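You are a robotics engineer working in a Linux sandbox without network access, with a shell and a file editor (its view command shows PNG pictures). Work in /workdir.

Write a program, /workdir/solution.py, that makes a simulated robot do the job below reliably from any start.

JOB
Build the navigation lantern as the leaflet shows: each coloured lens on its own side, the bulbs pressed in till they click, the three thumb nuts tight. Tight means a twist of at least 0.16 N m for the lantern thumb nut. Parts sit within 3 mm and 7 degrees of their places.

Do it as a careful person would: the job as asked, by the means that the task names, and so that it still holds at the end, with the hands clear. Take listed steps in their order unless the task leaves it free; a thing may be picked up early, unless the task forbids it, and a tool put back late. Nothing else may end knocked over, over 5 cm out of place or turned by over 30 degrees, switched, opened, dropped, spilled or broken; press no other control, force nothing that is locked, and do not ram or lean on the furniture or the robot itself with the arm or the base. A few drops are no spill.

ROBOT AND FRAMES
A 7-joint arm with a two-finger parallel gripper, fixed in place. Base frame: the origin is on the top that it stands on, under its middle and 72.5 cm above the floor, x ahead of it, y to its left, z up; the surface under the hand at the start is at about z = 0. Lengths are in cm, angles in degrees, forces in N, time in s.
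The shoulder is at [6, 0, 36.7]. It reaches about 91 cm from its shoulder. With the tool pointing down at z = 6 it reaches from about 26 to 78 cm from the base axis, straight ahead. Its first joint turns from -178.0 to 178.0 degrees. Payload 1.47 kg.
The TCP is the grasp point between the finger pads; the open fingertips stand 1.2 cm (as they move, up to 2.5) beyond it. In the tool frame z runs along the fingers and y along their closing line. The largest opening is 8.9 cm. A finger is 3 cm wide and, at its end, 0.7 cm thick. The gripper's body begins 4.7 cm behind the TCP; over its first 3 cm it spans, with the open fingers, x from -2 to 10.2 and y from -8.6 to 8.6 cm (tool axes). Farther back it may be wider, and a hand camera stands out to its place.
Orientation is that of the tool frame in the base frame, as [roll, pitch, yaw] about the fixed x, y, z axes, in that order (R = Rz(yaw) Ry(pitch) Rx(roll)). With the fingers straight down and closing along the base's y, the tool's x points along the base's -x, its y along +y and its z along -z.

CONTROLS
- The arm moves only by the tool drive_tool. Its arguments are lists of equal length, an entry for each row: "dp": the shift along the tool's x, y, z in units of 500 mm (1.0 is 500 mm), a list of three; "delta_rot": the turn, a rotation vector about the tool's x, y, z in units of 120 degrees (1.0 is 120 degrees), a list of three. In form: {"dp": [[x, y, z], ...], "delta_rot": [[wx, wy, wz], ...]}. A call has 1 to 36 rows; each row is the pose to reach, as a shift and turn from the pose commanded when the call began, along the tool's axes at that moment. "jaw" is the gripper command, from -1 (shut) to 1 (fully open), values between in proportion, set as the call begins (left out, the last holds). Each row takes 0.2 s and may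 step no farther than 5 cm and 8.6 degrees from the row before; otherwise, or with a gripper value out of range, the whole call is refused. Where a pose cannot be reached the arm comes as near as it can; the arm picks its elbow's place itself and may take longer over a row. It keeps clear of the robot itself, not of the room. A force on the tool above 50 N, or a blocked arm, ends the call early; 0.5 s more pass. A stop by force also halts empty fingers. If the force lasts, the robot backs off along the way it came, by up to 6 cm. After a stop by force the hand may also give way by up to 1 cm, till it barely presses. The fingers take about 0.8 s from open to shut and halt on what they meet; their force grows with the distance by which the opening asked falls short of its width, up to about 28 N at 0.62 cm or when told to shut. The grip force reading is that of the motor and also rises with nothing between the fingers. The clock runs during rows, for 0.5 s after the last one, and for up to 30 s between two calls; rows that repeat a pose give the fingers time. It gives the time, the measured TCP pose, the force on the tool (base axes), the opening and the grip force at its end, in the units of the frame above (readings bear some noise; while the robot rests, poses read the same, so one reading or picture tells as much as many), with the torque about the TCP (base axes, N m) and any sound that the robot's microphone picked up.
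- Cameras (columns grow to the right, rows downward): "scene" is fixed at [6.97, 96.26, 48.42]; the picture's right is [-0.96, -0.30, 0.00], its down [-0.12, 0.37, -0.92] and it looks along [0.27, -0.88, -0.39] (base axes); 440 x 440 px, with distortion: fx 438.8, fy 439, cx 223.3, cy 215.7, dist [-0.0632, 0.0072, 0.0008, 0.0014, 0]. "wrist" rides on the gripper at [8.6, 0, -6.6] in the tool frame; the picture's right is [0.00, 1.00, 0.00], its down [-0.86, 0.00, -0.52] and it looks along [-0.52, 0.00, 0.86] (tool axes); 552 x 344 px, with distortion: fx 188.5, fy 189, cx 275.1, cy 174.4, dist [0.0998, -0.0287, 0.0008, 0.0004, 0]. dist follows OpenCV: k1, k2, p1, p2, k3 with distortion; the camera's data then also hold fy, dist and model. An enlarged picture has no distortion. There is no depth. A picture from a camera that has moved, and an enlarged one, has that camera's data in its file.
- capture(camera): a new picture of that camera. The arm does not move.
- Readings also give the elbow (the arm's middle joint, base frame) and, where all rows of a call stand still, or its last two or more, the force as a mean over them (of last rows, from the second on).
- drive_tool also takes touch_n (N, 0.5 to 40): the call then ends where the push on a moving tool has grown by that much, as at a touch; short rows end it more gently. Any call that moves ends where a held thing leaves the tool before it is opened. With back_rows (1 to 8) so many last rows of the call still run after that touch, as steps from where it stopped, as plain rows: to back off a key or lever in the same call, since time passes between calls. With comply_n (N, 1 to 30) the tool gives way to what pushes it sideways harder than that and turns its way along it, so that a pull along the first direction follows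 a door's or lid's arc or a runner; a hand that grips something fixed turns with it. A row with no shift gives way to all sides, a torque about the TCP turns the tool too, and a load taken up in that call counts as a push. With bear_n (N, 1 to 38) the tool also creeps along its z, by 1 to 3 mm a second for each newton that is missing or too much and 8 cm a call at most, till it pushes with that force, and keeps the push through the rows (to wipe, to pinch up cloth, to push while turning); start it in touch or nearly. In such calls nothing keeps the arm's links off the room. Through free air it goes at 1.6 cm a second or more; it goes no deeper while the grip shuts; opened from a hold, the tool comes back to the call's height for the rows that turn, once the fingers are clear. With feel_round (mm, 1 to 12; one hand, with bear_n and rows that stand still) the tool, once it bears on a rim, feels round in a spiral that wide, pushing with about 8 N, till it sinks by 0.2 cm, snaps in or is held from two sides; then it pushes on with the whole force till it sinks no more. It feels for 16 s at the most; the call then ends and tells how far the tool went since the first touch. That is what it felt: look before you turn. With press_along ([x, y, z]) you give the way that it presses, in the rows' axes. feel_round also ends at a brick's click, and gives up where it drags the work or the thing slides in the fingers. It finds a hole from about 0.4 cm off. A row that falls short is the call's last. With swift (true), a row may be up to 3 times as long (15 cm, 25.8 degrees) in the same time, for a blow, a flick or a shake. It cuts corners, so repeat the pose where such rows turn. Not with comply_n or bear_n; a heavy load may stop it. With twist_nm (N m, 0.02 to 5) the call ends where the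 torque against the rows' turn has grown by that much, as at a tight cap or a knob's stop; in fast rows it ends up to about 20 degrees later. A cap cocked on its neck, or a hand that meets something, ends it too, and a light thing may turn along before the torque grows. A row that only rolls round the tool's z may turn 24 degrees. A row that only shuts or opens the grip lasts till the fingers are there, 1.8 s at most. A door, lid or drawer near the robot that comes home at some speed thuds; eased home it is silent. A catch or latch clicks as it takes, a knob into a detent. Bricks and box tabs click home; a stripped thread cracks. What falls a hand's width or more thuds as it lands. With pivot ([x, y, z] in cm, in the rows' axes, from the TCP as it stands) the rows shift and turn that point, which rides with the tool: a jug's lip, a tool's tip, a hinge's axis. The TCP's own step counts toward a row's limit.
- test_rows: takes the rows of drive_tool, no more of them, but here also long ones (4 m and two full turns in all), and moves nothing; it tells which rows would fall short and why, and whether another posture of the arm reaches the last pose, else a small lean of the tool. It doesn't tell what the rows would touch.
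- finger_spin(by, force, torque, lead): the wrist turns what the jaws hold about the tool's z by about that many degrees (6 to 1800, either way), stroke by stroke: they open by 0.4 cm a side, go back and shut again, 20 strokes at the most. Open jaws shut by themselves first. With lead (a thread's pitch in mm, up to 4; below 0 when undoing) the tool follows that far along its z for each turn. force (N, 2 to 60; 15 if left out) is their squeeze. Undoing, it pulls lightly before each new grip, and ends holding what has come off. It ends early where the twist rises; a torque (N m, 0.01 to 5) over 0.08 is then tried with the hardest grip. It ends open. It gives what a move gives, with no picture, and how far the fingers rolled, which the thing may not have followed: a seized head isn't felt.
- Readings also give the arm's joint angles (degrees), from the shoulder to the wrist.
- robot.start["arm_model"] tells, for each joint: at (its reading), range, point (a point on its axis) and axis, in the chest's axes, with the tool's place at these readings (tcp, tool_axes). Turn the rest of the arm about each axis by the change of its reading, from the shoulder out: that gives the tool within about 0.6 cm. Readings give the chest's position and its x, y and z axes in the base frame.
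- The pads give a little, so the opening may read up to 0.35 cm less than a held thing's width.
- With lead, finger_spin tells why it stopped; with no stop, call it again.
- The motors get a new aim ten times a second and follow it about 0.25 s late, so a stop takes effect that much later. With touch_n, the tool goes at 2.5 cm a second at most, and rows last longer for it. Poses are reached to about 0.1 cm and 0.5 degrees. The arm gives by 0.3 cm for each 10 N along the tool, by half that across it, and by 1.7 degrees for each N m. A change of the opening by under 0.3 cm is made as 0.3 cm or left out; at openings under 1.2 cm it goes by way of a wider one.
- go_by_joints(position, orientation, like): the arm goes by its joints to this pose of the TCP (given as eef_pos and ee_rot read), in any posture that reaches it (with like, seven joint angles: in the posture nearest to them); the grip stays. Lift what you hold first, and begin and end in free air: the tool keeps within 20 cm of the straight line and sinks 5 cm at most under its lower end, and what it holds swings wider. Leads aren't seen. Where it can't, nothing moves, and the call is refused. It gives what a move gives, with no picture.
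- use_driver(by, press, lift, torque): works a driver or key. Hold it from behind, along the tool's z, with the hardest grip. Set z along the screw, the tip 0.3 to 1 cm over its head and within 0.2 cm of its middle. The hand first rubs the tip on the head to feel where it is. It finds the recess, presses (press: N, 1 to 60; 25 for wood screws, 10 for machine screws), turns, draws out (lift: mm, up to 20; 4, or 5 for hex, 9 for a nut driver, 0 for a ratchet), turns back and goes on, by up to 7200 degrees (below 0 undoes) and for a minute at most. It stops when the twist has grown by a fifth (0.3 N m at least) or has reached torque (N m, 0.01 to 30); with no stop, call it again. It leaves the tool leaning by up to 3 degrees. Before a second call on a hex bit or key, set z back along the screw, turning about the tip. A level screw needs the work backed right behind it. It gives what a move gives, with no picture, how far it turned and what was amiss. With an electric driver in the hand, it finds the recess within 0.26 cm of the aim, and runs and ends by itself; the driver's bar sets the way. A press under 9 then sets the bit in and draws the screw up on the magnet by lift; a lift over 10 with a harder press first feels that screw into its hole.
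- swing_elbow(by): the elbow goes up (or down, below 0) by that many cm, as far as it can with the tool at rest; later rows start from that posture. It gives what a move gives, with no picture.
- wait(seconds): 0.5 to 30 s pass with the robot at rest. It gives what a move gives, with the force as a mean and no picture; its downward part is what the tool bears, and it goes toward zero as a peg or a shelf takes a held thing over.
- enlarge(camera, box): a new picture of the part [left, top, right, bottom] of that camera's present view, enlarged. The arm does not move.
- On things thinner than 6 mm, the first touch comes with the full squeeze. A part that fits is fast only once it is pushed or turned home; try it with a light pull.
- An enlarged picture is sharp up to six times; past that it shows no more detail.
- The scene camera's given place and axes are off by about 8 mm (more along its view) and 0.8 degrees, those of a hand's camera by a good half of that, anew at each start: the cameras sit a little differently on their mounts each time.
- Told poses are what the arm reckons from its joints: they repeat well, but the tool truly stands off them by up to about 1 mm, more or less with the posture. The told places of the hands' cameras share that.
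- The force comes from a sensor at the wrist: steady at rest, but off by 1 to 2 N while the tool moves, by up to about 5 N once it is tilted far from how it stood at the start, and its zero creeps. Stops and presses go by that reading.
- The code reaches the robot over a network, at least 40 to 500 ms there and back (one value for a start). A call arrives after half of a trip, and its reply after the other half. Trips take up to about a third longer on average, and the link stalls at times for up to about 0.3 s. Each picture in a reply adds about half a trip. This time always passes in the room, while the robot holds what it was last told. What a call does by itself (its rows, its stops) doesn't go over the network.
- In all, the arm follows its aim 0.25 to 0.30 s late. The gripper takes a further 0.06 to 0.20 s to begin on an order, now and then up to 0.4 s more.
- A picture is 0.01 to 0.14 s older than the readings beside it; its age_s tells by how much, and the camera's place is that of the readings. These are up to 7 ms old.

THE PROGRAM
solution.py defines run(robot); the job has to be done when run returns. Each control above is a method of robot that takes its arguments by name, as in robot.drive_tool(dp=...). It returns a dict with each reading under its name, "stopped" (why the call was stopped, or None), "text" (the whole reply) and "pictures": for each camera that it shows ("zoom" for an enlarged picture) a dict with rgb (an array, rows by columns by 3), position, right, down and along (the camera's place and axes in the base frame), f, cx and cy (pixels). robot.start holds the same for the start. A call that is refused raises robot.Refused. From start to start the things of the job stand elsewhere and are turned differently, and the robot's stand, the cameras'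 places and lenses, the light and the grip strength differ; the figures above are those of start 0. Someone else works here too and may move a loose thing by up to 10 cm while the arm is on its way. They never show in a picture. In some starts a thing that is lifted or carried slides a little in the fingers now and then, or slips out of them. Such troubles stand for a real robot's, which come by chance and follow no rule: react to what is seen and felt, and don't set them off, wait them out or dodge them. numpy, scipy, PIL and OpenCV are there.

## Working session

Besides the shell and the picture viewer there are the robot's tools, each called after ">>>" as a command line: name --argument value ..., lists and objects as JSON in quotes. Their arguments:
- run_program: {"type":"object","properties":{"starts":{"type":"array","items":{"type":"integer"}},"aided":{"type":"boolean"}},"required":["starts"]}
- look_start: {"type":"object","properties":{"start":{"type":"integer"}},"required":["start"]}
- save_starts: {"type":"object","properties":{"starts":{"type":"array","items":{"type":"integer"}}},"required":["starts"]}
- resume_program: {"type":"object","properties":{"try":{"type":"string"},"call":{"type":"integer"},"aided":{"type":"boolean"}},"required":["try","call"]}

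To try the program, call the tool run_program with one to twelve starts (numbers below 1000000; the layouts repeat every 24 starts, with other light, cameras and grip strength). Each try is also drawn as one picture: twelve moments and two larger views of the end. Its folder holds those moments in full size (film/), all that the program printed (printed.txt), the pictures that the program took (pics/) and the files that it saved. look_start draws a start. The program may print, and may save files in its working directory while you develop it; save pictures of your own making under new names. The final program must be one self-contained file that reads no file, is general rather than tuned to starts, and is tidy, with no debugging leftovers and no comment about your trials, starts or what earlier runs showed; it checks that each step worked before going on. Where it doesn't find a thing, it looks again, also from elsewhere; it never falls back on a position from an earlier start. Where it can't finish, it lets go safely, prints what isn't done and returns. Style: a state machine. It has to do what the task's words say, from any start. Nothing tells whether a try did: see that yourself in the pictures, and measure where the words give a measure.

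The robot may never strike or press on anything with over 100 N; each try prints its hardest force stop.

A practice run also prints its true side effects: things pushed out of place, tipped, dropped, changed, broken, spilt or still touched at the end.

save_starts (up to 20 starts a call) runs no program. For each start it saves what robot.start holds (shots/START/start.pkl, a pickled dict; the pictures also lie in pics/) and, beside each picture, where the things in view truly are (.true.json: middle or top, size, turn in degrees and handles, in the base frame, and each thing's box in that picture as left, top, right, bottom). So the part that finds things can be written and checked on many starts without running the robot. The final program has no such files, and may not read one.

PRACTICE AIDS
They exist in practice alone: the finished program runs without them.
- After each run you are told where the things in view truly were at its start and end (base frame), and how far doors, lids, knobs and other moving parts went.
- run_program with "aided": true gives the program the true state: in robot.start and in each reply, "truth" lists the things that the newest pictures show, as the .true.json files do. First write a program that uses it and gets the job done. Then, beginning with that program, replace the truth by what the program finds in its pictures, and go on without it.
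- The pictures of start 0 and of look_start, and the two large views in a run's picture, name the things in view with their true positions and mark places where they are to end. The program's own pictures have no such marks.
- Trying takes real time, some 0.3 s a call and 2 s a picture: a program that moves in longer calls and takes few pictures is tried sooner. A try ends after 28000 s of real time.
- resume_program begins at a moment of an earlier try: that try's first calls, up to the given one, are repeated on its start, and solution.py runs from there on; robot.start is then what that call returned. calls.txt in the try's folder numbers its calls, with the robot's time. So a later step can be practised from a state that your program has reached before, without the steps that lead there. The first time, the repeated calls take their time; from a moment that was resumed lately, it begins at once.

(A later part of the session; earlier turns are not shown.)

```bash
cd /workdir; cat src/c_shapes.py src/d_world.py
```

```text
# --------------------------------------------------------------------------------------------------------- shapes

# A tint weighs the logarithms of red, green and blue so that it is higher on a thing than beside it. Its steps
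# depend neither on the exposure nor on the colour cast.
WHITE, DARK, RED, GREEN = (0, 0, 1), (-0.3, -0.4, -0.3), (0.6, -0.6, 0), (-0.6, 0.6, 0)
BRASS, YELLOW, BLUE, WOOD = (0.3, 0.4, -1), (0, 1, -1), (-1, 0, 1), (1, 0, -1)
LIGHT, ANY = (0.5, 0.5, 0), (0, 0, 0)

BOARD_TOP, CUP_TOP, PLATE_TOP, FLOOR_TOP, SOCKET_TOP = 0.9, 1.7, 1.2, 3.4, 4.6
DECK_SEAT, DECK_TOP, TOP_SEAT, NUT_SEAT, ROD_TOP = 7.9, 8.4, 12.9, 13.4, 15.0
ROD_RADIUS, SOCKET_RADIUS, SCREEN_RADIUS, THREAD_PITCH = 5.4, 2.8, 2.76, 0.1
RODS = (0.0, 112.5, -112.5)
PORT, STERN, STARBOARD = 56.25, 180.0, -56.25
HOLDERS = [(-11.0, y) for y in (-7.5, 0.5, 8.5)]
CUPS = [(-5.0, y) for y in (-8.5, -2.5, 3.5, 9.5)]


def spread(a, b, spacing):
    return np.linspace(a, b, max(2, math.ceil(abs(b - a) / spacing) + 1))


def block(xs, ys, zs, spacing=0.4):
    """Points on the faces of a box."""
    grid = np.stack(np.meshgrid(*[spread(*span, spacing) for span in (xs, ys, zs)], indexing='ij'), -1)
    outside = np.ones(grid.shape[:3], bool)
    outside[1:-1, 1:-1, 1:-1] = False
    return grid[outside]


def tube(inner, outer, low, high, half=180.0, at=(0, 0), spacing=0.4):
    """Points on the faces of a tube, or of its sector within half degrees of the x axis."""
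    rings = [polar(r, spread(-half, half, math.degrees(spacing / max(r, 0.2))), z)
             for r in spread(inner, outer, spacing) for z in spread(low, high, spacing)
             if r in (inner, outer) or z in (low, high)]
    return np.concatenate(rings) + [at[0], at[1], 0]


def edge(points, face, side, tint, marking):
    """Rows that describe an edge: point, the normals of the two faces that meet there, tint, and a flag.

    A marking shows whenever its first face is in view; any other edge shows only as part of the outline.
    """
    return np.hstack([points, *[np.broadcast_to(v, points.shape) for v in (face, side, tint)],
                      np.full((len(points), 1), float(marking))])


def around(radius, half=180.0):
    count = int(np.clip(radius * half / 8, 24, 60))
    return (np.arange(count) + 0.5) / count * 2 * half - half


def rim(radius, z, tint, face=1, side=1, marking=False, half=180.0, at=(0, 0)):
    """A round edge between a flat face (1 up, -1 down) and a curved one (1 outward, -1 inward)."""
    angles = around(radius, half)
    return edge(polar(radius, angles, z) + [at[0], at[1], 0], face * UP, side * polar(1, angles), tint, marking)


def flank(radius, heights, tint, half=180.0, at=(0, 0)):
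    """The lines along a cylinder, two of which are its outline from any side."""
    angles = np.arange(-half + 5, half, 10)
    return np.concatenate([edge(polar(radius, angles, z) + [at[0], at[1], 0], polar(1, angles - 5),
                                polar(1, angles + 5), tint, False) for z in heights])


def band(radius, z, side, tint):
    """The border of a stripe round a cylinder."""
    angles = around(radius)
    return edge(polar(radius, angles, z), polar(1, angles), side * UP, tint, True)


def straight(a, b, face, side, tint, marking=False, count=12):
    return edge(np.linspace(a, b, count + 2)[1:-1], face, side, tint, marking)


def rectangle(xs, ys, z, tint, face=1, marking=False, counts=(12, 12)):
    """The four edges of a level face."""
    return np.concatenate(
        [straight((xs[0], y, z), (xs[1], y, z), face * UP, (0, s, 0), tint, marking, counts[0])
         for y, s in zip(ys, (-1, 1))] +
        [straight((x, ys[0], z), (x, ys[1], z), face * UP, (s, 0, 0), tint, marking, counts[1])
         for x, s in zip(xs, (-1, 1))])


def ring_face(inner, outer, z, tint, face=1, half=180.0, at=(0, 0)):
    return np.concatenate([rim(outer, z, tint, face, 1, True, half, at), rim(inner, z, tint, face, -1, True, half, at)])


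def brick(xs, ys, zs, tint):
    """The twelve edges of a box."""
    return np.concatenate([rectangle(xs, ys, z, tint, face, counts=(12, 3)) for z, face in zip(zs, (-1, 1))] +
                          [straight((x, y, zs[0]), (x, y, zs[1]), (s, 0, 0), (0, t, 0), tint)
                           for x, s in zip(xs, (-1, 1)) for y, t in zip(ys, (-1, 1))])


# A paint bounds the logarithms of red over green, green over blue, and green. Its patch has a size and a height.
Paint = namedtuple('Paint', 'low high size height')
# A grip: a point between the pads, their closing line, the width there, how far the tips should pass the point,
# a cost that ranks it, and by how much the width may shrink as a part taken askew turns in the fingers.
Grip = namedtuple('Grip', 'point closing width depth cost play', defaults=(0.0, 0.0))
SHALLOW = -0.05  # the depth of a grip for which the tips feel their way down to what the part lies on


class Shape:
    """A kind of thing. Its own z is up, and zero at its foot.

    It has points on its surface, edges and a paint to find it by, the ways it may lie (rests), the ways to grip it,
    and the turns that leave it alike. A round shape is alike in any turn about its z; a slab is a flat top.
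    """

    def __init__(self, name, solids, edges, paint, rests=(), grips=(), alike=(), round_=False, slab=None):
        self.name, self.paint, self.grips, self.round, self.slab = name, paint, list(grips), round_, slab
        self.cloud, self.edges = np.concatenate(solids), np.concatenate(edges)
        self.middle = (self.cloud.min(0) + self.cloud.max(0)) / 2
        self.radius = norm(self.cloud - self.middle, axis=1).max()
        self.rests = [np.eye(4)] + list(rests)
        self.alike = [shift(*self.middle) @ turn @ shift(*-self.middle) for turn in [np.eye(4), *alike]]

    def lying(self, turn, spot):
        """The pose in which it is so turned and touches the level of the spot, its middle right over the spot."""
        foot = 0.0 if self.slab else apply(turn, self.cloud)[:, 2].min()
        return shift(*(spot - apply(turn, self.middle) * [1, 1, 0] - foot * UP)) @ turn

    def standard(self, pose):
        """Of the poses that look like this one the most upright, made quite upright if it nearly is."""
        pose = max((pose @ turn for turn in self.alike), key=lambda other: other[2, 2])
        axis, middle = pose[:3, 2], apply(pose, self.middle)
        tilt = angle_between(axis, UP)
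        if tilt < math.degrees(0.12 / self.radius):
            turn = spin(bearing(pose[:3, 0]))
        elif self.round:
            turn = spin(bearing(axis)) @ pitch(tilt)
        else:
            return pose
        return shift(*middle) @ turn @ shift(*-self.middle)


def across(z, width, depth, cost=0.0):
    """Grips across the z axis from all sides."""
    return [Grip(z * UP, polar(1, angle), width, depth, cost) for angle in range(0, 180, 15)]


def sector_lens(name, half, tint, paint, markings=()):
    """A curved lens. Its ribbed outside and its ends mirror the room, so only the other edges keep their tint."""
    edges = list(markings) + [flank(5.6, spread(0.5, 4.0, 0.5), ANY, half)]
    edges += [rim(r, z, colour, face, side, half=half - 1) for r, side, colour in ((5.2, -1, tint), (5.6, 1, ANY))
              for z, face in ((0, -1), (4.5, 1))]
    for end in (-half, half):
        outward, along = polar(1, end), polar(1, end + math.copysign(90, end))
        edges += [straight(polar(5.2, end, z), polar(5.6, end, z), face * UP, along, colour, marking, count)
                  for z, face in ((0, -1), (4.5, 1)) for colour, marking, count in ((tint, False, 3), (ANY, True, 6))]
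        edges += [straight(polar(r, end), polar(r, end, 4.5), side * outward, along, ANY)
                  for r, side in ((5.2, -1), (5.6, 1))]
        edges.append(straight(polar(5.6, end), polar(5.6, end, 4.5), along + 0.3 * outward, outward, ANY, True))
    grips = [Grip(polar(5.28, angle, 3.9), polar(1, angle), 0.64, 0.9, abs(angle) / 25)
             for angle in range(-40, 41, 10) if abs(angle) < half - 15]
    corner = polar(5.6, half, 3.2)
    if 2 * corner[1] < FULL_OPENING - 0.5:
        grips.append(Grip(corner * [1, 0, 1], polar(1, 90), 2 * corner[1], 1.0, 3.0))
    return Shape(name, [tube(5.2, 5.6, 0, 4.5, half)], edges, paint, [pitch(90), pitch(-90)], grips, [roll(180)])


def disc(name, tint, solids, edges, paint, grips):
    holes = [rim(0.36, 0.5, ANY, 1, -1, True, at=polar(ROD_RADIUS, angle)) for angle in RODS]
    return Shape(name, [tube(0, 6.6, 0, 0.5)] + solids, [rim(6.6, 0.5, tint), rim(6.6, 0, tint, -1)] + holes + edges,
                 paint, grips=grips)


def board(name, rails, solids, edges):
    border = block((-14, 14), (-13, 13), (BOARD_TOP, BOARD_TOP))
    return Shape(name, [border[(abs(border[:, :2]) > [13.9, 12.9]).any(1)]] + solids +
                 [block((x - 0.2, x + 0.2), (-0.2, 11.8), (1.2, 1.6)) for x in rails],
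                 [rectangle((-14, 14), (-13, 13), z, WOOD, face, counts=(24, 24))
                  for z, face in ((BOARD_TOP, 1), (0.1, -1))] + edges,
                 Paint((0.1, 0.24, 4.8), (0.26, 0.45, 5.5), 16, 1), slab=(14, 13, BOARD_TOP))


def lantern_base():
    sockets = [polar(SOCKET_RADIUS, angle) for angle in (PORT, STERN, STARBOARD)]
    rods = [polar(ROD_RADIUS, angle) for angle in RODS]
    border = block((-8.5, 8.5), (-8, 8), (PLATE_TOP, PLATE_TOP))
    solids = [border[(abs(border[:, :2]) > [8.4, 7.9]).any(1)], tube(0, 6.5, 3.0, FLOOR_TOP, spacing=0.5),
              tube(6.4, 6.5, 1.6, 3.0), tube(4.85, 5.95, 3.9, 4.0), tube(0, 0.8, 4.1, 4.2)]
    solids += [tube(0.8, 1.13, 3.8, SOCKET_TOP, at=at) for at in sockets]
    solids += [tube(0.3, 0.3, 4.0, ROD_TOP, at=at, spacing=0.3) for at in rods]
    solids += [apply(spin(angle), block((2.85, 4.25), (-0.5, 0.5), (4.2, 5.0))) for angle in RODS]
    rings = [ring_face(0.775, 1.125, SOCKET_TOP, WHITE, at=at) for at in sockets]
    plate = [rectangle((7.0, 8.35), (-4.55, 4.55), PLATE_TOP, (0.6, 0, 0), marking=True, counts=(4, 16)),
             rectangle((-8.5, 8.5), (-8, 8), PLATE_TOP + 0.05, BLUE, counts=(24, 24)),
             rectangle((-8.5, 8.5), (-8, 8), 0.25, BLUE, -1, counts=(24, 24))]
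    blue = Paint((-0.55, -0.36, 4.2), (-0.26, -0.16, 5.1), 13, 1.2)
    slab = (8.5, 8, PLATE_TOP)
    return (Shape('lantern base', solids, rings + plate, blue, slab=slab),
            Shape('sockets', solids, rings, WHITE_PAINT), Shape('plate', solids, plate, blue, slab=slab))


def leaflet():
    """A sloping sheet, known by its border and its dark pictures."""
    pictures = [(y, x) for x in (21.3, 12.8, 4.3) for y in (15.2, 5.1, -5.0, -15.0)][:9] + [(2.6, 5.0)]
    edges = np.concatenate([rectangle((0, 29.7), (-21, 21), 0, ANY, marking=True),
                            rectangle((1.2, 7.8), (-15.8, -9.4), 0, DARK, marking=True)] +
                           [rim(2.3, 0, DARK, marking=True, at=(x, y))[::2] for y, x in pictures])
    slope = shift(z=0.4) @ pitch(-60)
    edges[:, :9] = np.hstack([apply(slope, edges[:, :3]), apply(pitch(-60), edges[:, 3:6]),
                              apply(pitch(-60), edges[:, 6:9])])
    return Shape('leaflet', [apply(slope, block((-0.4, 29.7), (-21, 21), (0, 0), 0.7))], [edges],
                 Paint((-0.04, -0.01, 4.9), (0.05, 0.09, 5.45), 16, 12))


WHITE_PAINT = Paint((-0.035, -0.04, 5.33), (0.07, 0.12, 6), 3, 4)
BASE, SOCKETS, PLATE = lantern_base()
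LEAFLET = leaflet()
LENS_BOARD = board('lens board', (3.0, 9.0), [], [])
PARTS_BOARD = board(
    'parts board', (3.85, 9.85),
    [tube(0.81, 1.17, 1.3, CUP_TOP, at=at) for at in CUPS] +
    [block((x + s * 0.3, x + s * 0.68), (y - 1.2, y + 1.2), (1.3, 2.2)) for x, y in HOLDERS for s in (-1, 1)],
    [ring_face(0.81, 1.17, CUP_TOP, WHITE, at=at) for at in CUPS])
CUP_RINGS = Shape('cups', [PARTS_BOARD.cloud], [PARTS_BOARD.edges[PARTS_BOARD.edges[:, 12] > 0]], WHITE_PAINT)
BRUSH = Shape(
    'brush', [block((-8.3, 8.3), (-3.1, 3.1), (0, 2), 0.6), block((-7.7, 7.7), (-2.5, 2.5), (2, 4.6), 0.6)],
    [rim(0.47, 4.4, LIGHT, marking=True, at=(1.19 * i, 1.25 * (j - 1.5)))[(i + j) % 4::4]
     for i in range(-6, 7) for j in range(4)], Paint((-0.08, 0.12, 4.9), (0.08, 1.5, 6), 7, 4.4))
BULB = Shape(
    'bulb', [tube(0, 0.7, 0, 1.6), tube(0, 0.8, 1.6, 3.6)],
    [band(0.81, z + s * 0.15, s, YELLOW) for z in (2.05, 2.6, 3.15) for s in (-1, 1)] +
    [flank(0.81, (2.0, 2.1, 2.55, 2.65, 3.1, 3.2), ANY), flank(0.8, (1.75, 2.33, 2.88, 3.42), WHITE),
     flank(0.7, (0.25, 0.6, 0.95, 1.3), ANY), band(0.8, 1.6, -1, ANY), rim(0.78, 3.56, WHITE), rim(0.68, 0.02, ANY, -1)],
    Paint((-0.08, 0.2, 5.1), (0.085, 2, 6), 1, 2), [pitch(a) for a in (90, 70, 110, 180)],
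    across(2.6, 1.6, 0.6) + [Grip(1.8 * UP, UP, 3.6, 0.55, 1.0)], round_=True)
SCREEN = Shape(
    'light screen', [block((-1.85, 1.85), (-0.15, 0.15), (0, 4.3))],
    [rectangle((-1.85, 1.85), (-0.15, 0.15), 4.3, BLUE, marking=True, counts=(12, 4)),
     brick((-1.85, 1.85), (-0.15, 0.15), (0, 4.3), ANY)],
    Paint((-0.12, -0.12, 4.2), (0.22, 0.32, 4.9), 2, 2.5), [roll(a) for a in (90, 65, 30)],
    [Grip(z * UP, polar(1, 90), 0.3, 0.7) for z in (3.5, 0.8)] +
    [Grip(z * UP, polar(1, 0), 3.7, 0.7, 1.5) for z in (3.2, 1.1)] +
    [Grip(2.15 * UP, closing, width, SHALLOW, 3.0) for closing, width in ((polar(1, 0), 3.7), (UP, 4.3))],
    [spin(180), roll(180), pitch(180)])
RED_LENS = sector_lens('red port lens', 47.25, RED, Paint((0.7, -0.2, 3), (3, 0.7, 5), 3, 3.3))
GREEN_LENS = sector_lens('green starboard lens', 47.25, GREEN, Paint((-3, 0.35, 3.8), (-0.48, 2, 6), 3, 3.3))
WHITE_LENS = sector_lens('white stern lens', 58.5, ANY, WHITE_PAINT,
                         [ring_face(5.2, 5.6, z, WHITE, face, 57.5) for z, face in ((0, -1), (4.5, 1))])
DECK = disc('middle deck', DARK, [tube(2.9, 3.15, 0.8, 0.9), tube(0.8, 1.13, 0.9, 1.9)],
            [ring_face(0.775, 1.125, 1.9, WHITE)], Paint((-0.12, -0.15, 3.5), (0.05, 0.03, 4.55), 7, 2),
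            across(1.3, 2.2, 0.6))
ROUND_LENS = Shape(
    'round anchor lens', [tube(2.38, 2.8, 0, 4.5)],
    [ring_face(2.38, 2.8, 4.5, WHITE), ring_face(2.38, 2.8, 0, WHITE, -1), rim(2.8, 0, ANY, -1),
     flank(2.8, spread(0.9, 3.6, 0.3), ANY)], WHITE_PAINT, [pitch(90), pitch(13)], across(3.4, 5.6, 1.0),
    [roll(180)], round_=True)
TOP = disc('lantern top', ANY, [tube(0, 1.2, 0.9, 2.5)], [rim(1.17, 2.47, ANY), flank(1.2, (1.0, 1.5, 2.0), ANY)],
           Paint((-0.13, -0.16, 4.5), (0.01, -0.025, 5.2), 7, 2), across(1.6, 2.4, 0.7))
NUT = Shape(
    'thumb nut', [tube(0.33, 0.73, 0, 0.4), tube(0.33, 1.2, 0.4, 1.5)],
    [rim(1.16, 1.5, BRASS), rim(1.16, 0.4, BRASS, -1), flank(1.18, spread(0.55, 1.35, 0.2), BRASS),
     rim(0.32, 1.5, ANY, 1, -1, True), rim(0.32, 0, ANY, -1, -1, True), rim(0.72, 0, ANY, -1, 1, True)],
    Paint((0.08, 0.55, 3.5), (0.6, 2, 5.1), 1.3, 1.8), [pitch(a) for a in (90, 25, 50, 135, 180)],
    across(0.95, 2.35, 0.55) + across(1.25, 2.35, 0.4, 1.0) + [Grip(0.75 * UP, UP, 1.5, 0.6, 1.5)], round_=True)


# ---------------------------------------------------------------------------------------------------------- world

class Thing:
    def __init__(self, shape, pose):
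        self.shape, self.pose = shape, pose

    @property
    def middle(self):
        return apply(self.pose, self.shape.middle)

    @property
    def cloud(self):
        return apply(self.pose, self.shape.cloud)

    @property
    def tilt(self):
        return angle_between(self.pose[:3, 2], UP)


WORKSPACE = np.array([[-25, -95, 0], [90, 95, 50]])
STAND = np.concatenate([block((10, 13.8), (-12.7, 23.7), (5.5, 10.6), 0.6),
                        block((-14, 10), (-12.7, 23.7), (5.5, 10.6), 1.1), tube(6, 6, 10, 40, at=(6, 0), spacing=1.2)])


class Obstacles:
    """The things, and the robot's stand, as something to keep clear of and to look past."""

    def __init__(self, things):
        self.things = things
        self.slabs = [(inv(thing.pose), thing.shape.slab) for thing in things if thing.shape.slab]
        self.cloud = np.concatenate([STAND] + [thing.cloud for thing in things])
        self.tree = cKDTree(self.cloud)

    def floor(self, points):
        """The height of the table, board or plate under the points."""
        height = np.zeros(points.shape[:-1])
        for to_slab, (length, width, top) in self.slabs:
            height[(abs(apply(to_slab, points)[..., :2]) < [length, width]).all(-1)] = top
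        return height

    def distance(self, points, limit=5.0):
        """How far each point is from everything, up to the limit."""
        return np.minimum(np.minimum(self.tree.query(points, distance_upper_bound=limit)[0], limit),
                          points[..., 2] - self.floor(points))

    def hand_room(self, pose, narrow, wide, limit=3.0):
        """The hand's clearance beyond its margins, up to the limit."""
        low, high, margin = hand_boxes(narrow, wide)
        corners = apply(pose, np.where(CORNERS, high[:, None], low[:, None]))
        room = ((corners[..., 2] - self.floor(corners)).min(1) - margin).min()
        if room < -0.3:
            return room
        points = apply(inv(pose), self.cloud)
        points = points[((points > low.min(0) - limit) & (points < high.max(0) + limit)).all(1)]
        if len(points):
            outside = np.maximum(low[:, None] - points, points - high[:, None])
            distance = norm(np.maximum(outside, 0), axis=2) + np.minimum(outside.max(2), 0)
            room = min(room, (distance.min(1) - margin).min())
        return min(room, limit)

    def link_room(self, chain, joints):
        """The clearance of the forearm and the wrist, which keep off the robot by themselves."""
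        elbow, wrist = chain.forward(joints[None])[1][0, [3, 5]]
        points = wrist + np.outer((0, 0.15, 0.3, 0.5), elbow - wrist)
        return norm(self.cloud[len(STAND)::7, None] - points, axis=2).min(initial=wrist[2]) - 6

    def hides(self, points, eye):
        """Which of the points cannot be seen from the eye."""
        rays = points[:, None] + unit(eye - points)[:, None] * np.arange(0.7, 18, 0.4)[:, None]
        return np.isfinite(self.tree.query(rays, distance_upper_bound=0.32)[0]).any(1)


CORNERS = np.array(list(itertools.product((False, True), repeat=3)))
```

```bash
cd /workdir; cat src/h_scout.py
```

```text
# ---------------------------------------------------------------------------------------------------------- scout

STOCK = {DECK: 1, TOP: 1, RED_LENS: 1, GREEN_LENS: 1, BULB: 4, NUT: 3, ROUND_LENS: 1, WHITE_LENS: 1, SCREEN: 3}
CALIBRATION_VIEWS = [(32, 0, (20, 0)), (20, 25, (32, 0)), (22, 30, (0, 30)), (44, 30, (30, 0)), (22, 30, (0, -30)),
                     (19, 10, (15, 0)), (26, 42, (20, 0))]
ANYWAY = (1, 1, 1, 10, 10, 10)
LEVEL = (1, 1, 0.03, 0, 0, 5)
SNUG = (0.04, 0.04, 0.04, 0.5, 0.5, 0.5)


class Scout:
    """Finds the things, and keeps their poses up to date."""

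    def __init__(self, mover):
        self.mover, self.arm, self.camera, self.things = mover, mover.arm, mover.camera, mover.things
        self.surveys = self.searches = 0

    def all(self, *shapes):
        return [thing for thing in self.things if thing.shape in shapes]

    def missing(self):
        return [shape for shape, count in STOCK.items() if len(self.all(shape)) < count]

    def overview(self, azimuths):
        """Wide pictures from high above the table."""
        pictures = []
        for azimuth in azimuths:
            pose = self.mover.perch(azimuth)
            if not self.arm.settle(pose, self.arm.chain.postures(pose)[0][0]):
                self.mover.travel(pose)
            pictures.append(self.camera.shoot(apply(pose @ self.camera.mount, 40 * UP), 100))
        return pictures

    def survey(self):
        """Finds the leaflet and the base, calibrates the camera, then finds both boards and looks them over."""
        self.arm.drive([shift(z=max(0.0, 40 - self.arm.aim[2, 3])) @ self.arm.aim])
        self.things.clear()
        aside = (0, 12, -12, 6, -6)[self.surveys % 5]
        self.surveys += 1
        pictures, further = self.overview(np.array([-50, 0, 50]) + aside), np.array([90, 25, -25, -90]) + aside
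        for shape in (LEAFLET, BASE, LENS_BOARD, LENS_BOARD):
            while not self.find_scenery(shape, pictures):
                if len(pictures) > len(further):
                    raise Setback('no sight of the ' + shape.name)
                pictures += self.overview(further)
            if shape is BASE:
                self.calibrate(self.things[-1])
        parts, lenses = self.tell_boards_apart(pictures)
        self.find_scenery(BRUSH, pictures)
        for thing in self.all(LEAFLET):
            thing.pose = fit(thing.shape, thing.pose, pictures, LEVEL, 1.0)
        self.search(lenses.middle, [TOP, RED_LENS, GREEN_LENS, ROUND_LENS, WHITE_LENS])
        self.search(parts.middle, [DECK, BULB, NUT, SCREEN])

    def find_scenery(self, shape, pictures):
        """Looks for a large thing that stands on the table, and tells if it was there."""
        found = [locate(shape, spot, [picture] + [other for other in pictures if other is not picture], None)
                 for picture in pictures for spot in likeliest(patches(shape, picture, self.things), 2)]
        found = [(score, pose) for score, pose in found
                 if score and all(gap(pose, other.pose)[0] > 10 for other in self.things)]
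        score, pose = max(found, key=lambda item: item[0], default=(0, None))
        DEBUG.note('scenery', shape, pose, pictures, score)  # DEBUG
        if score > (0.45 if shape is LENS_BOARD else 0.35):
            self.things.append(Thing(shape, pose))
            return True
        return False

    def tell_boards_apart(self, pictures):
        """The parts board, which is the one with the cups, and the lens board, which faces the same way."""
        options = [(board, board.pose @ spin(angle)) for board in self.all(LENS_BOARD) for angle in (0, 180)]
        scores = [support(CUP_RINGS, fit(CUP_RINGS, pose, pictures, (0.3, 0.3, 0.03, 0, 0, 1), 0.3), pictures)
                  for _, pose in options]
        DEBUG.say('cups', *scores)  # DEBUG
        if max(scores) < sorted(scores)[-2] + 0.12:
            raise Setback('no sight of the cups on the parts board')
        parts, pose = options[np.argmax(scores)]
        parts.shape, parts.pose = PARTS_BOARD, pose
        lenses = self.all(LENS_BOARD)[0]
        if parts.pose[:3, 0] @ lenses.pose[:3, 0] < 0:
            lenses.pose = lenses.pose @ spin(180)
        return parts, lenses

    def calibrate(self, base):
        """Fits the camera's place on the hand, with the base's pose, to varied views of the sockets."""
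        pictures = []
        for distance, slant, sight in CALIBRATION_VIEWS:
            point = apply(base.pose, SOCKET_TOP * UP)
            self.mover.look_from(point, distance, slant, sight, [seen.eye for seen in pictures[-2:]], [base])
            if not pictures:
                base.pose = locate(BASE, point, [self.camera.shoot(point, 13)], None)[1]
            pictures.append(self.camera.shoot(point, 5))
        for reach in (0.8, 0.3, 0.1):
            base.pose = fit(SOCKETS, shift(z=-base.pose[2, 3]) @ base.pose, pictures, (2, 2, 0.05, 0, 0, 5), reach,
                            camera_slack=(0.5, 0.5, 0.5, 0.7, 0.7, 0.7))
        scores = [support(SOCKETS, base.pose, [picture]) for picture in pictures]
        DEBUG.note('calibrated', SOCKETS, base.pose, pictures, *scores, self.camera.correction)  # DEBUG
        if sorted(scores)[1] < 0.5:
            self.camera.correction = np.eye(4)
            raise Setback('the views of the base do not agree')

    def search(self, point, shapes, slant=0.0):
        """Looks over the table around the point for missing parts of these shapes."""
        self.mover.look_from(point, 38, slant, ignoring=self.things)
        tiles = [self.camera.shoot(point + [x, y, 1], 14) for x in (-12, 12) for y in (-12, 12)]
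        for board in self.all(PARTS_BOARD, LENS_BOARD):
            if norm(board.middle - point) < 12:
                board.pose = fit(board.shape, board.pose, tiles, LEVEL, 1.0)
        if not self.all(BRUSH):
            self.find_scenery(BRUSH, tiles)
        doubtful = []
        for shape in [shape for shape in STOCK if shape in shapes]:
            known = [thing for thing in self.things if thing.shape not in (PARTS_BOARD, LENS_BOARD)]
            spots = self.berths(shape) + likeliest([patch for tile in tiles for patch in patches(shape, tile, known)], 7)
            for spot in spots:
                if (shape in self.missing() and any(tile.shows(spot) for tile in tiles)
                        and all(norm((other.middle - spot)[:2]) > 1.4 for other in self.all(shape))):
                    score, thing = self.examine(shape, spot)
                    if score > 0.75:
                        self.admit(thing)
                    elif score > 0.5:
                        doubtful.append((score, thing))
        for _, thing in sorted(doubtful, key=lambda item: -item[0]):
            if thing.shape in self.missing() and self.admit(thing):
                self.inspect(thing, 0.6)

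    def berths(self, shape):
        """The spots on the parts board that are made for the shape."""
        spots = {BULB: CUPS, SCREEN: HOLDERS}.get(shape, [])
        return [apply(self.all(PARTS_BOARD)[0].pose, (x, y, BOARD_TOP + shape.middle[2])) for x, y in spots]

    def examine(self, shape, spot):
        """How well an enlarged picture shows a thing of that shape at the spot, and that thing."""
        picture = self.camera.shoot(spot, 1.3 * shape.radius + 1.5)
        score, pose = locate(shape, spot, [picture], self.mover.obstacles())
        DEBUG.note('examine', shape, pose, [picture], score)  # DEBUG
        return score, score and Thing(shape, shape.standard(pose))

    def admit(self, thing):
        """Adds a thing, unless another is known to be in its place."""
        free = all(norm(other.middle - thing.middle) > 1.2 for other in self.things if not other.shape.slab)
        if free:
            self.things.append(thing)
        return free

    def hunt(self, shape, last_seen):
        """Looks for a missing part: where one was last seen, then all over the table, from ever other sides."""
        boards, lantern = self.all(PARTS_BOARD, LENS_BOARD), self.all(BASE)[0].middle
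        points = [board.middle for board in boards[::1 if shape in (DECK, BULB, NUT, SCREEN) else -1]] + [lantern]
        points += [apply(board.pose, (x, y, 0)) for board in boards for x in (16, -16) for y in (-20, 20)]
        count = len(self.all(shape))
        for point in last_seen + points:
            self.searches += 1
            with contextlib.suppress(Setback):
                self.search(point * [1, 1, 0], [other for other in self.missing() if other is not SCREEN] + [shape],
                            (25, 0, 35)[self.searches % 3])
                if len(self.all(shape)) == count and norm((point - lantern)[:2]) < 9:
                    self.search_lantern(shape, lantern)
            if len(self.all(shape)) > count:
                return
        raise Setback('no sight of a ' + shape.name)

    def search_lantern(self, shape, lantern):
        """Looks for a part that has fallen on or into the lantern, at any height where two views agree on it."""
        pictures = self.views(lantern, 11, (5, 30), self.things, 28)
        found = [(min(a[0], b[0]) - 0.1 * norm(a[1] - b[1]), a[1]) for height in np.arange(1.5, 17, 0.75)
                 for a, b in itertools.product(*[patches(shape, picture, [], height) for picture in pictures])
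                 if norm(a[1] - b[1]) < 0.5 + 0.2 * shape.radius and norm((a[1] - lantern)[:2]) < 11]
        found = [locate(shape, spot, pictures, None) for spot in likeliest(found, 14)]
        for score, pose in sorted(found, key=lambda item: -item[0]):
            DEBUG.note('on lantern', shape, pose, pictures, score)  # DEBUG
            if score > 0.35 and all(unlikeness(shape, pose, other.pose) > 1.5 for other in self.all(shape)):
                self.things.append(Thing(shape, pose))
                if self.inspect(self.things[-1], 0.6):
                    return

    def follow(self, base, riders):
        """Looks whether the base has been moved, and if so moves it in the mind, with the parts that ride on it."""
        point = base.pose[:3, 3]
        pictures = self.views(point, 22, (0, 25), self.things, 36)
        known = support(PLATE, fit(PLATE, base.pose, pictures, SNUG, 0.1), pictures)
        score, pose = locate(PLATE, point, pictures, None, 11)
        DEBUG.note('follow', PLATE, pose, pictures, score, known)  # DEBUG
        if score > max(known + 0.1, 0.4):
            pose = min((pose, pose @ spin(180)), key=lambda other: gap(other, base.pose)[1])
            change = shift(z=-pose[2, 3]) @ pose @ inv(base.pose)
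            for thing in [base] + riders:
                thing.pose = change @ thing.pose

    def views(self, point, radius, slants, ignoring, distance=25):
        """Close pictures of a place from different sides."""
        pictures = []
        sight = (0, 0) if self.mover.held else (20, 0)
        for slant in slants:
            self.mover.look_from(point, distance, slant, sight, [picture.eye for picture in pictures], ignoring)
            pictures.append(self.camera.shoot(point, radius))
        return pictures

    def inspect(self, thing, enough=0.45, trust=0.0):
        """Measures a part from two sides; forgets it if it is not there.

        With trust, another pose than the known one must be borne out better by so much.
        """
        shape = thing.shape
        pictures = self.views(thing.middle, 1.2 * shape.radius + 1.5, (15, 30), [thing])
        obstacles = self.mover.obstacles(thing)
        poses = [locate(shape, thing.middle, pictures, obstacles)[1], thing.pose]
        poses = [fit(shape, pose, pictures, ANYWAY, 0.15, obstacles=obstacles) for pose in poses if pose is not None]
        poses += [fit(shape, thing.pose, pictures, SNUG, 0.08, obstacles=obstacles)] if trust else []
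        scores = np.array([min(support(shape, pose, [picture], obstacles) for picture in pictures) for pose in poses])
        scores[-1] += trust
        score, pose = scores.max(), poses[scores.argmax()]
        DEBUG.note('inspect', shape, pose, pictures, score, scores)  # DEBUG
        if score < enough:
            self.things.remove(thing)
            return False
        thing.pose = shape.standard(turned_by_holes(shape, pose, pictures) if shape in (DECK, TOP) else pose)
        return True


def likeliest(found, count, apart=1.2):
    """The spots of the weightiest patches, but none twice."""
    spots = []
    for _, spot in sorted(found, key=lambda patch: -patch[0]):
        if len(spots) < count and all(norm(spot - other) > apart for other in spots):
            spots.append(spot)
    return spots


def turned_by_holes(shape, pose, pictures):
    """The pose of a disc with its holes where the pictures show them."""
    holes = Shape('holes', [shape.cloud], [shape.edges[(shape.edges[:, 2] == 0.5) & (shape.edges[:, 12] > 0)]],
                  shape.paint)
    poses = [pose for _, pose in scan(holes, [pose @ spin(angle) for angle in range(360)], pictures[0], 0.15, 0)[:30:3]]
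    poses = [fit(holes, pose, pictures, (0, 0, 0, 0, 0, 3), 0.2, frame=pose) for pose in poses]
    pose = max(poses, key=lambda pose: support(holes, pose, pictures))
    DEBUG.note('holes', shape, pose, pictures, support(holes, pose, pictures))  # DEBUG
    return fit(shape, pose, pictures, ANYWAY, 0.08)
```

```bash
cd /workdir; cat src/i_plan.py src/j_steps.py src/k_hand.py
```

```text
# -------------------------------------------------------------------------------------------------------- planning

APPROACH = 4.5
MOST_LEAN = 62.0

# Goals: poses for a part and their costs, how far the tool may lean there, and from how high it must come down.
# Where the part fits into something, that is the carrier: they meet at the entry's height over the goal, and the
# part is in once it is lower than home.
Goals = namedtuple('Goals', 'poses costs lean rise carrier entry home', defaults=(MOST_LEAN, APPROACH, None, 0, 0))
# A move: a grasp (the tool's pose in the part's frame), the grip that it takes, and the goal.
Move = namedtuple('Move', 'grasp grip goal')


def jaw_room(grip):
    """The opening with which the fingers come to a grip and leave it."""
    return float(np.clip(grip.width + 0.85, 1.3, FULL_OPENING))


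def squeeze(grip):
    """The opening to ask for: short enough of the width for the full force."""
    return max(grip.width - grip.play - 1.0, 0.0)


def headings(pose):
    """The pose's turn, facing every way."""
    return [spin(heading) @ rigid(turn=turn_of(pose)) for heading in range(0, 360, 30)]


def leaning(poses):
    return angle_between(poses[..., :3, 2], -UP)


def rough_grips(thing):
    """Level grips from all sides on a part as it lies, whatever its faces."""
    to_own, closings = inv(thing.pose), polar(1, np.arange(0, 180, 10))
    along = closings @ (thing.cloud - thing.middle).T
    points, widths = thing.middle + closings * (along.max(1) + along.min(1))[:, None] / 2, np.ptp(along, axis=1)
    depth = min(0.55, np.ptp(thing.cloud[:, 2]) / 2 - 0.12)
    return [Grip(apply(to_own, point), to_own[:3, :3] @ closing, width, depth, width / 4, width - widths.min() + 0.1)
            for point, closing, width in zip(points, closings, widths) if width < 7.5]


def all_grasps(grips):
    """Grasps, their grips' numbers and their costs: each grip, leaning any way, anywhere on the pads."""
    leans = np.array([pitch(lean) for lean in range(0, 360, 10)])
    spots = list(itertools.product((0, 0.55, -0.55, 1.05, -1.05), (1, 0.7, 0.35)))
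    grasps, numbers, costs = [], [], []
    for (number, grip), sign in itertools.product(enumerate(grips), (1, -1)):
        along = unit(grip.closing * grip.closing[2] - UP) if abs(grip.closing[2]) < 0.99 else unit(np.cross((0, 1, 0), grip.closing))
        frame = shift(*grip.point)
        frame[:3, :3] = np.column_stack([np.cross(sign * grip.closing, along), sign * grip.closing, along])
        for side, share in spots:
            grasps.append(frame @ leans @ shift(side, 0, share * grip.depth - tip_reach(grip.width)))
            numbers += [number] * len(leans)
            costs += [grip.cost + 0.5 * abs(side) + 2 * (1 - share)] * len(leans)
    return np.concatenate(grasps), np.array(numbers), np.array(costs)


class Planner:
    """Chooses how to grasp a part and where to take it."""

    def __init__(self, mover, scout):
        self.mover, self.chain, self.scout = mover, mover.chain, scout
        self.shunned = []

    def plan(self, thing, seats):
        """A move to a seat; else to where the part stands and can go on; else to where it can be stood up."""
        return (self.pair(thing, seats) or self.by_way_of(thing, self.standing(thing), seats) or
                self.by_way_of(thing, self.lying(thing), seats, self.standing(thing)))

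    def shifting(self, thing, seats):
        """A move that takes a part out of an awkward place by any grip, if need be brushing what is beside it."""
        if thing.shape is SCREEN:
            places, grips = self.parking(thing, headings(SCREEN.rests[1])), None
        else:
            places, grips = self.parking(thing, headings(thing.pose)), rough_grips(thing)
        return (self.by_way_of(thing, places, seats, self.standing(thing), grips=grips) or
                self.pair(thing, places, grips) or self.pair(thing, places, grips, least=-0.4))

    def by_way_of(self, thing, places, *onward, grips=None):
        """The best move to one of the places from which a further move leads to one of the onward goals."""
        for _ in range(6):
            move = self.pair(thing, places, grips)
            if not move or any(self.pair(Thing(thing.shape, move.goal), goals, instead_of=thing) for goals in onward):
                return move
            keep = [unlikeness(thing.shape, pose, move.goal) > 0.8 * thing.shape.radius for pose in places.poses]
            places = places._replace(poses=places.poses[keep], costs=places.costs[keep])
        return None

    def screwing(self, nut, grip):
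        """The upright grasp on a nut that leaves the wrist most room to turn either way."""
        grasps = np.array([shift(z=grip.point[2] - grip.depth + tip_reach(grip.width)) @ spin(heading) @ DOWN
                           for heading in range(0, 360, 15)])
        obstacles = self.mover.obstacles(nut, *self.scout.all(BASE))
        joints, strain = self.reach(nut.pose @ grasps, APPROACH)
        costs = strain + [self.crowding(obstacles, pose, at, grip.width, jaw_room(grip), 0)
                          for pose, at in zip(nut.pose @ grasps, joints)]
        costs = np.max([np.roll(costs, k) for k in range(-4, 5)], 0)
        if np.isinf(costs.min()):
            raise Setback('no way to turn a nut')
        return grasps[np.argmin(costs + abs(joints[:, 6] - self.mover.arm.joints[6]) / 500)]

    def standing(self, thing):
        """Places where the part can stand upright: for a screen, the free holders."""
        if thing.shape is not SCREEN:
            return self.parking(thing, [spin(heading) for heading in range(0, 360, 20)])
        board = self.scout.all(PARTS_BOARD)[0]
        poses = [board.pose @ shift(x, y, BOARD_TOP) @ spin(90) @ alike for x, y in self.vacant(HOLDERS, thing)
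                 for alike in SCREEN.alike]
        return ranked(poses)._replace(carrier=board, entry=1.3, home=1.0)

    def lying(self, thing):
        """Places where the part can lie on its side: for a screen, across free cups, which bare its edges."""
        if thing.shape is not SCREEN:
            return self.parking(thing, [turn for rest in thing.shape.rests[1:2] for turn in headings(rest)])
        board = self.scout.all(PARTS_BOARD)[0]
        return ranked([SCREEN.lying(turn, apply(board.pose, (x, y, CUP_TOP))) @ alike
                       for x, y in self.vacant(CUPS, thing) for turn in headings(SCREEN.rests[1])
                       for alike in SCREEN.alike[:2]])

    def vacant(self, berths, thing):
        """The berths on the parts board that no other part is near, and that this one is not in already."""
        board = self.scout.all(PARTS_BOARD)[0]
        taken = [(apply(inv(board.pose), other.middle)[:2], 3 if other is not thing else 0.5 * (not self.mover.held))
                 for other in self.scout.all(*STOCK)]
        return [berth for berth in berths if all(norm(berth - spot) >= apart for spot, apart in taken)]

    def parking(self, thing, turns):
        """Free places on the boards where the part can be set down in one of these turns."""
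        shape, boards = thing.shape, self.scout.all(PARTS_BOARD) + self.scout.all(LENS_BOARD)
        if not turns:
            return ranked([])
        obstacles, inside = self.mover.obstacles(thing), 12.5 - min(shape.radius, 4.5)
        spots = np.concatenate([apply(board.pose, block((-inside, inside), (-inside, inside), (BOARD_TOP,) * 2, 2.0))
                                for board in boards])
        poses = [shape.lying(turn, 0 * UP) for turn in turns]
        clouds = np.array([apply(pose, shape.cloud[::len(shape.cloud) // 40]) for pose in poses])
        rooms = obstacles.tree.query(spots[:, None, None] + clouds, distance_upper_bound=7)[0].min(2, initial=7)
        costs = np.where(rooms > 0.8, awkwardness(spots)[:, None] - rooms / 4, np.inf)
        chosen = likeliest([(-costs[i].min(), spot) for i, spot in enumerate(spots) if np.isfinite(costs[i]).any()], 5, 5)
        options = [(rigid(spot + drop * UP) @ pose, cost + 3 * drop) for spot in chosen
                   for pose, cost in zip(poses, costs[norm(spots - spot, axis=1).argmin()] - costs.min())
                   for drop in ((0, 0.45) if shape is NUT else (0,)) if np.isfinite(cost)]
        return Goals(np.reshape([pose for pose, _ in options], (-1, 4, 4)), np.array([cost for _, cost in options]))

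    def pair(self, thing, goals, grips=None, instead_of=None, least=0.0):
        """The best move that picks the part up and takes it to one of the goals, if there is one."""
        grips = thing.shape.grips if grips is None else grips
        if not (len(goals.poses) and grips):
            return None
        grasps, numbers, costs = all_grasps(grips)
        picks = thing.pose @ grasps
        end_leans = np.degrees(np.arccos(np.clip(-grasps[:, :3, 2] @ goals.poses[:, 2, :3].T, -1, 1))).min(1)
        costs = costs + (leaning(picks) / 40) ** 2 + (end_leans / 40) ** 2 + 3 * abs(picks[:, 2, 1])
        chosen = np.flatnonzero((leaning(picks) < MOST_LEAN) & (end_leans < goals.lean) & (abs(picks[:, 2, 1]) < 0.7))
        if not len(chosen):
            return None
        joints, strain = self.reach(picks[chosen], APPROACH)
        others = self.mover.obstacles(thing, instead_of)
        around = Obstacles(others.things + [thing])
        lowest, best, tries = np.inf, None, 0
        for k in np.argsort(costs[chosen] + strain):
            grasp, grip, cost = grasps[chosen[k]], grips[numbers[chosen[k]]], costs[chosen[k]] + strain[k]
            if cost >= lowest or tries > (40 if best else 400):
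                break
            opening = jaw_room(grip)
            cost += self.crowding(around, picks[chosen[k]], joints[k], opening - 0.1, opening, APPROACH, least)
            if cost < lowest:
                tries += 1
                extra, goal = self.placing(grasp, grip, goals, others)
                if cost + extra < lowest:
                    lowest, best = cost + extra, Move(grasp, grip, goal)
        return best

    def placing(self, grasp, grip, goals, obstacles, least=0.0):
        """The goal that is best reached with this grasp, leaving at least so much room, and its cost."""
        ends = goals.poses @ grasp
        chosen = np.flatnonzero(leaning(ends) < goals.lean)
        lowest, best = np.inf, None
        if len(chosen):
            joints, strain = self.reach(ends[chosen], goals.rise)
            costs = goals.costs[chosen] + strain
            for k in np.argsort(costs)[:30]:
                if costs[k] >= lowest:
                    break
                cost = costs[k] + self.crowding(obstacles, ends[chosen[k]], joints[k], grip.width, jaw_room(grip),
                                                goals.rise, least)
                if cost < lowest and goals.carrier:
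                    cost += 2 * self.blindness(obstacles, ends[chosen[k]], goals.entry)
                if cost < lowest:
                    lowest, best = cost, goals.poses[chosen[k]]
        return lowest, best

    def blindness(self, obstacles, pose, entry):
        """The share of the space at the fingertips that is hidden from the camera just before the part goes in."""
        pose = shift(z=entry + 0.6) @ pose
        spots = apply(pose, [(0, y, z) for y in (-0.7, 0, 0.7) for z in (1.5, 3)])
        return obstacles.hides(spots, apply(pose, self.mover.camera.mount[:3, 3])).mean()

    def reach(self, poses, rise):
        """The joints for the poses, and the strain there or above them; more of it near poses that have failed."""
        joints, strain = self.chain.postures(np.concatenate([poses, lifted(poses, rise)]))
        strain = strain.reshape(2, -1).max(0)
        for failed in self.shunned:
            turns = angle_between(poses[:, :3, :3].transpose(0, 2, 1), failed[:3, :3].T).max(1)
            strain += 2 * (norm(poses[:, :3, 3] - failed[:3, 3], axis=1) < 2.5) * np.clip(1 - turns / 25, 0, 1)
        return joints[:len(poses)], strain

    def crowding(self, obstacles, pose, joints, narrow, wide, rise, least=0.0):
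        """A cost for how near the hand comes to anything on its way down to the pose: infinite if it touches."""
        room = 0.4
        for height in [0, 0.7] + list(np.arange(1.5, rise + 0.7, 1.5)):
            room = min(room, obstacles.hand_room(lifted(pose, height), narrow, wide, 0.4))
            if room < least:
                return np.inf
        return 2.5 * (0.4 - room) if obstacles.link_room(self.chain, joints) > 0.5 else np.inf


def ranked(poses):
    """Goals for these poses, the handier the better."""
    poses = np.reshape(poses, (-1, 4, 4))
    return Goals(poses, awkwardness(poses[:, :3, 3]))


def awkwardness(points):
    """How far the points are from the middle of the arm's reach."""
    return abs(norm(points[..., :2] - [6, 0], axis=-1) - 42) / 20


# -------------------------------------------------------------------------------------------------------- leaflet

# A step: the part, what carries it, its seat on that, and the entry, home and lean of its goals.
Step = namedtuple('Step', 'shape carrier seat entry home lean')

STEPS = [
    *[Step(BULB, BASE, rigid(polar(SOCKET_RADIUS, angle, FLOOR_TOP + 0.05)), 1.15, 0.8, 21)
      for angle in (PORT, STERN, STARBOARD)],
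    *[Step(SCREEN, BASE, spin(angle) @ shift(SCREEN_RADIUS, 0, FLOOR_TOP), 1.6, 0.45, 36) for angle in RODS],
    *[Step(lens, BASE, spin(angle) @ shift(z=FLOOR_TOP), 0.6, 0.35, 36)
      for lens, angle in ((GREEN_LENS, STARBOARD), (WHITE_LENS, STERN), (RED_LENS, PORT))],
    Step(DECK, BASE, shift(z=DECK_SEAT), ROD_TOP - DECK_SEAT, 6.0, 36),
    Step(BULB, DECK, shift(z=0.6), 1.3, 0.9, 21),
    Step(ROUND_LENS, DECK, shift(z=0.5), 0.4, 0.22, 36),
    Step(TOP, BASE, shift(z=TOP_SEAT), ROD_TOP - TOP_SEAT, 1.0, 36),
    *[Step(NUT, BASE, rigid(polar(ROD_RADIUS, angle, 14.0)), 1.0, 0.8, 16) for angle in RODS]]


def seat_goals(step, carrier):
    """All the poses in which a step's part sits right in its seat."""
    seat = carrier.pose @ step.seat
    turns = [spin(angle) for angle in range(0, 360, 15)] if step.shape.round else [np.eye(4)]
    poses = np.array([seat @ turn @ alike for turn in turns for alike in step.shape.alike])
    return Goals(poses, np.zeros(len(poses)), step.lean, ROD_TOP + 1.5 - seat[2, 3], carrier, step.entry, step.home)


# ----------------------------------------------------------------------------------------------------------- hand

IN_HAND, BY_THE_WALL = (0.1, 0.1, 0.15, 1, 3, 1), (0.05, 0.06, 0.05, 0.6, 0.7, 0.7)
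SLIDES = [rigid((x, 0, z), (0, lean, 0)) for x in (0, -0.4, 0.4) for z in (0, -0.4, 0.4, 0.8)
          for lean in (0, -12, 12, -25, 25)]


class Hand:
    """Takes parts up and puts them down."""

    def __init__(self, mover):
        self.mover, self.arm, self.camera = mover, mover.arm, mover.camera

    def picture_of(self, shape, pose):
        return self.camera.shoot(apply(pose, shape.middle), 1.15 * shape.radius + 1.2)

    def reach_for(self, thing, grasp, grip):
        """Brings the open fingers down round a part, after a last look at it."""
        self.arm.jaw(jaw_room(grip))
        self.mover.travel(lifted(thing.pose @ grasp, APPROACH))
        picture, obstacles = self.picture_of(thing.shape, thing.pose), self.mover.obstacles(thing)
        pose = fit(thing.shape, thing.pose, [picture], (0.2, 0.2, 0.03, 0.3, 0.3, 0.5), 0.25, obstacles=obstacles)
        score, moved = support(thing.shape, pose, [picture], obstacles), unlikeness(thing.shape, pose, thing.pose)
        DEBUG.note('last look', thing.shape, pose, [picture], score, (pose - thing.pose)[:3, 3])  # DEBUG
        if score < 0.35 or moved > 0.4:
            raise Setback(f'the {thing.shape.name} is not where it was')
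        thing.pose = pose
        self.arm.drive([lifted(pose @ grasp, APPROACH - 0.5), pose @ grasp], touch_n=5)
        if gap(self.arm.aim, pose @ grasp)[0] > 0.25:
            raise Setback(f'the fingers did not get down to the {thing.shape.name}')
        if grip.depth == SHALLOW:
            self.arm.drive([lifted(self.arm.aim, -0.5)], step=0.12, touch_n=2)
            self.arm.drive([lifted(self.arm.aim, 0.12)])

    def pick(self, thing, move):
        self.reach_for(thing, move.grasp, move.grip)
        self.arm.jaw(squeeze(move.grip))
        taken = inv(self.arm.aim) @ thing.pose
        self.mover.held = Held(thing, taken, move.grip, taken)
        DEBUG.say('closed', self.arm.opening, move.grip.width, 'lean', leaning(self.arm.aim))  # DEBUG
        self.feel()
        if not self.arm.drive([lifted(self.arm.aim, APPROACH)], step=1.5):
            raise Setback(f'the {thing.shape.name} did not come up')

    def holds(self):
        return bool(self.mover.held) and self.arm.opening > squeeze(self.mover.held.grip) + 0.13

    def feel(self):
        if not self.holds():
            raise Setback(f'the {self.mover.held.thing.shape.name} is not in the fingers')

    def measure(self):
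        """Fits the held part's pose in the fingers to a picture, and tells if it has slid."""
        self.feel()
        thing, _, grip, taken = self.mover.held
        shape, obstacles = thing.shape, self.mover.obstacles()
        picture = self.picture_of(shape, self.arm.pose @ taken)
        tool = self.arm.pose
        if obstacles.hides(apply(tool @ taken, shape.cloud[::9]), picture.eye).mean() > 0.25:
            return False
        pads = tool @ shift(z=tip_reach(grip.width) - grip.depth)
        own = inv(pads) @ tool @ taken
        edge_on = grip.width < 1
        poses = [fit(shape, tool @ taken, [picture], BY_THE_WALL if edge_on else IN_HAND, 0.2, pads)]
        poses += [fit(shape, pads @ slide @ own, [picture], IN_HAND, 0.2, pads)
                  for slide in (SLIDES[:1] if shape is SCREEN and edge_on else SLIDES)]
        scores = [support(shape, pose, [picture], obstacles) - 0.1 * min(1, unlikeness(shape, pose, tool @ taken))
                  for pose in poses]
        best = int(np.argmax(scores)) if max(scores) > scores[0] + 0.05 else 0
        DEBUG.note('in hand', shape, poses[best], [picture], scores[0], max(scores), best, (inv(pads) @ poses[best] @ inv(own))[:3, 3], turn_of(inv(pads) @ poses[best] @ inv(own)))  # DEBUG
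        if scores[best] < 0.3:
            raise Setback(f'the {shape.name} cannot be made out in the fingers')
        thing.pose, seen = poses[best], inv(tool) @ poses[best]
        slid = unlikeness(shape, seen, taken) > 0.3
        self.mover.held = Held(thing, seen, grip, seen if slid else taken)
        return slid

    def lower(self, goal, height, force):
        """Takes the held part to so high over the goal, or till it touches; tells how high over the goal it is."""
        held = self.mover.held
        self.arm.drive([shift(z=height) @ goal @ inv(held.pose)], step=0.5, touch_n=force)
        self.feel()
        held.thing.pose = self.arm.pose @ held.pose
        DEBUG.say('lower to', height, 'with', force, 'at', held.thing.pose[2, 3] - goal[2, 3], self.arm.force)  # DEBUG
        return held.thing.pose[2, 3] - goal[2, 3]

    def release(self, rise):
        """Opens the fingers and takes them up and away."""
        self.arm.jaw(max(jaw_room(self.mover.held.grip), self.arm.opening + 0.85))
        self.mover.held = None
        self.withdraw(rise)

    def withdraw(self, rise):
        self.arm.drive([lifted(self.arm.aim, rise)], step=2)
```

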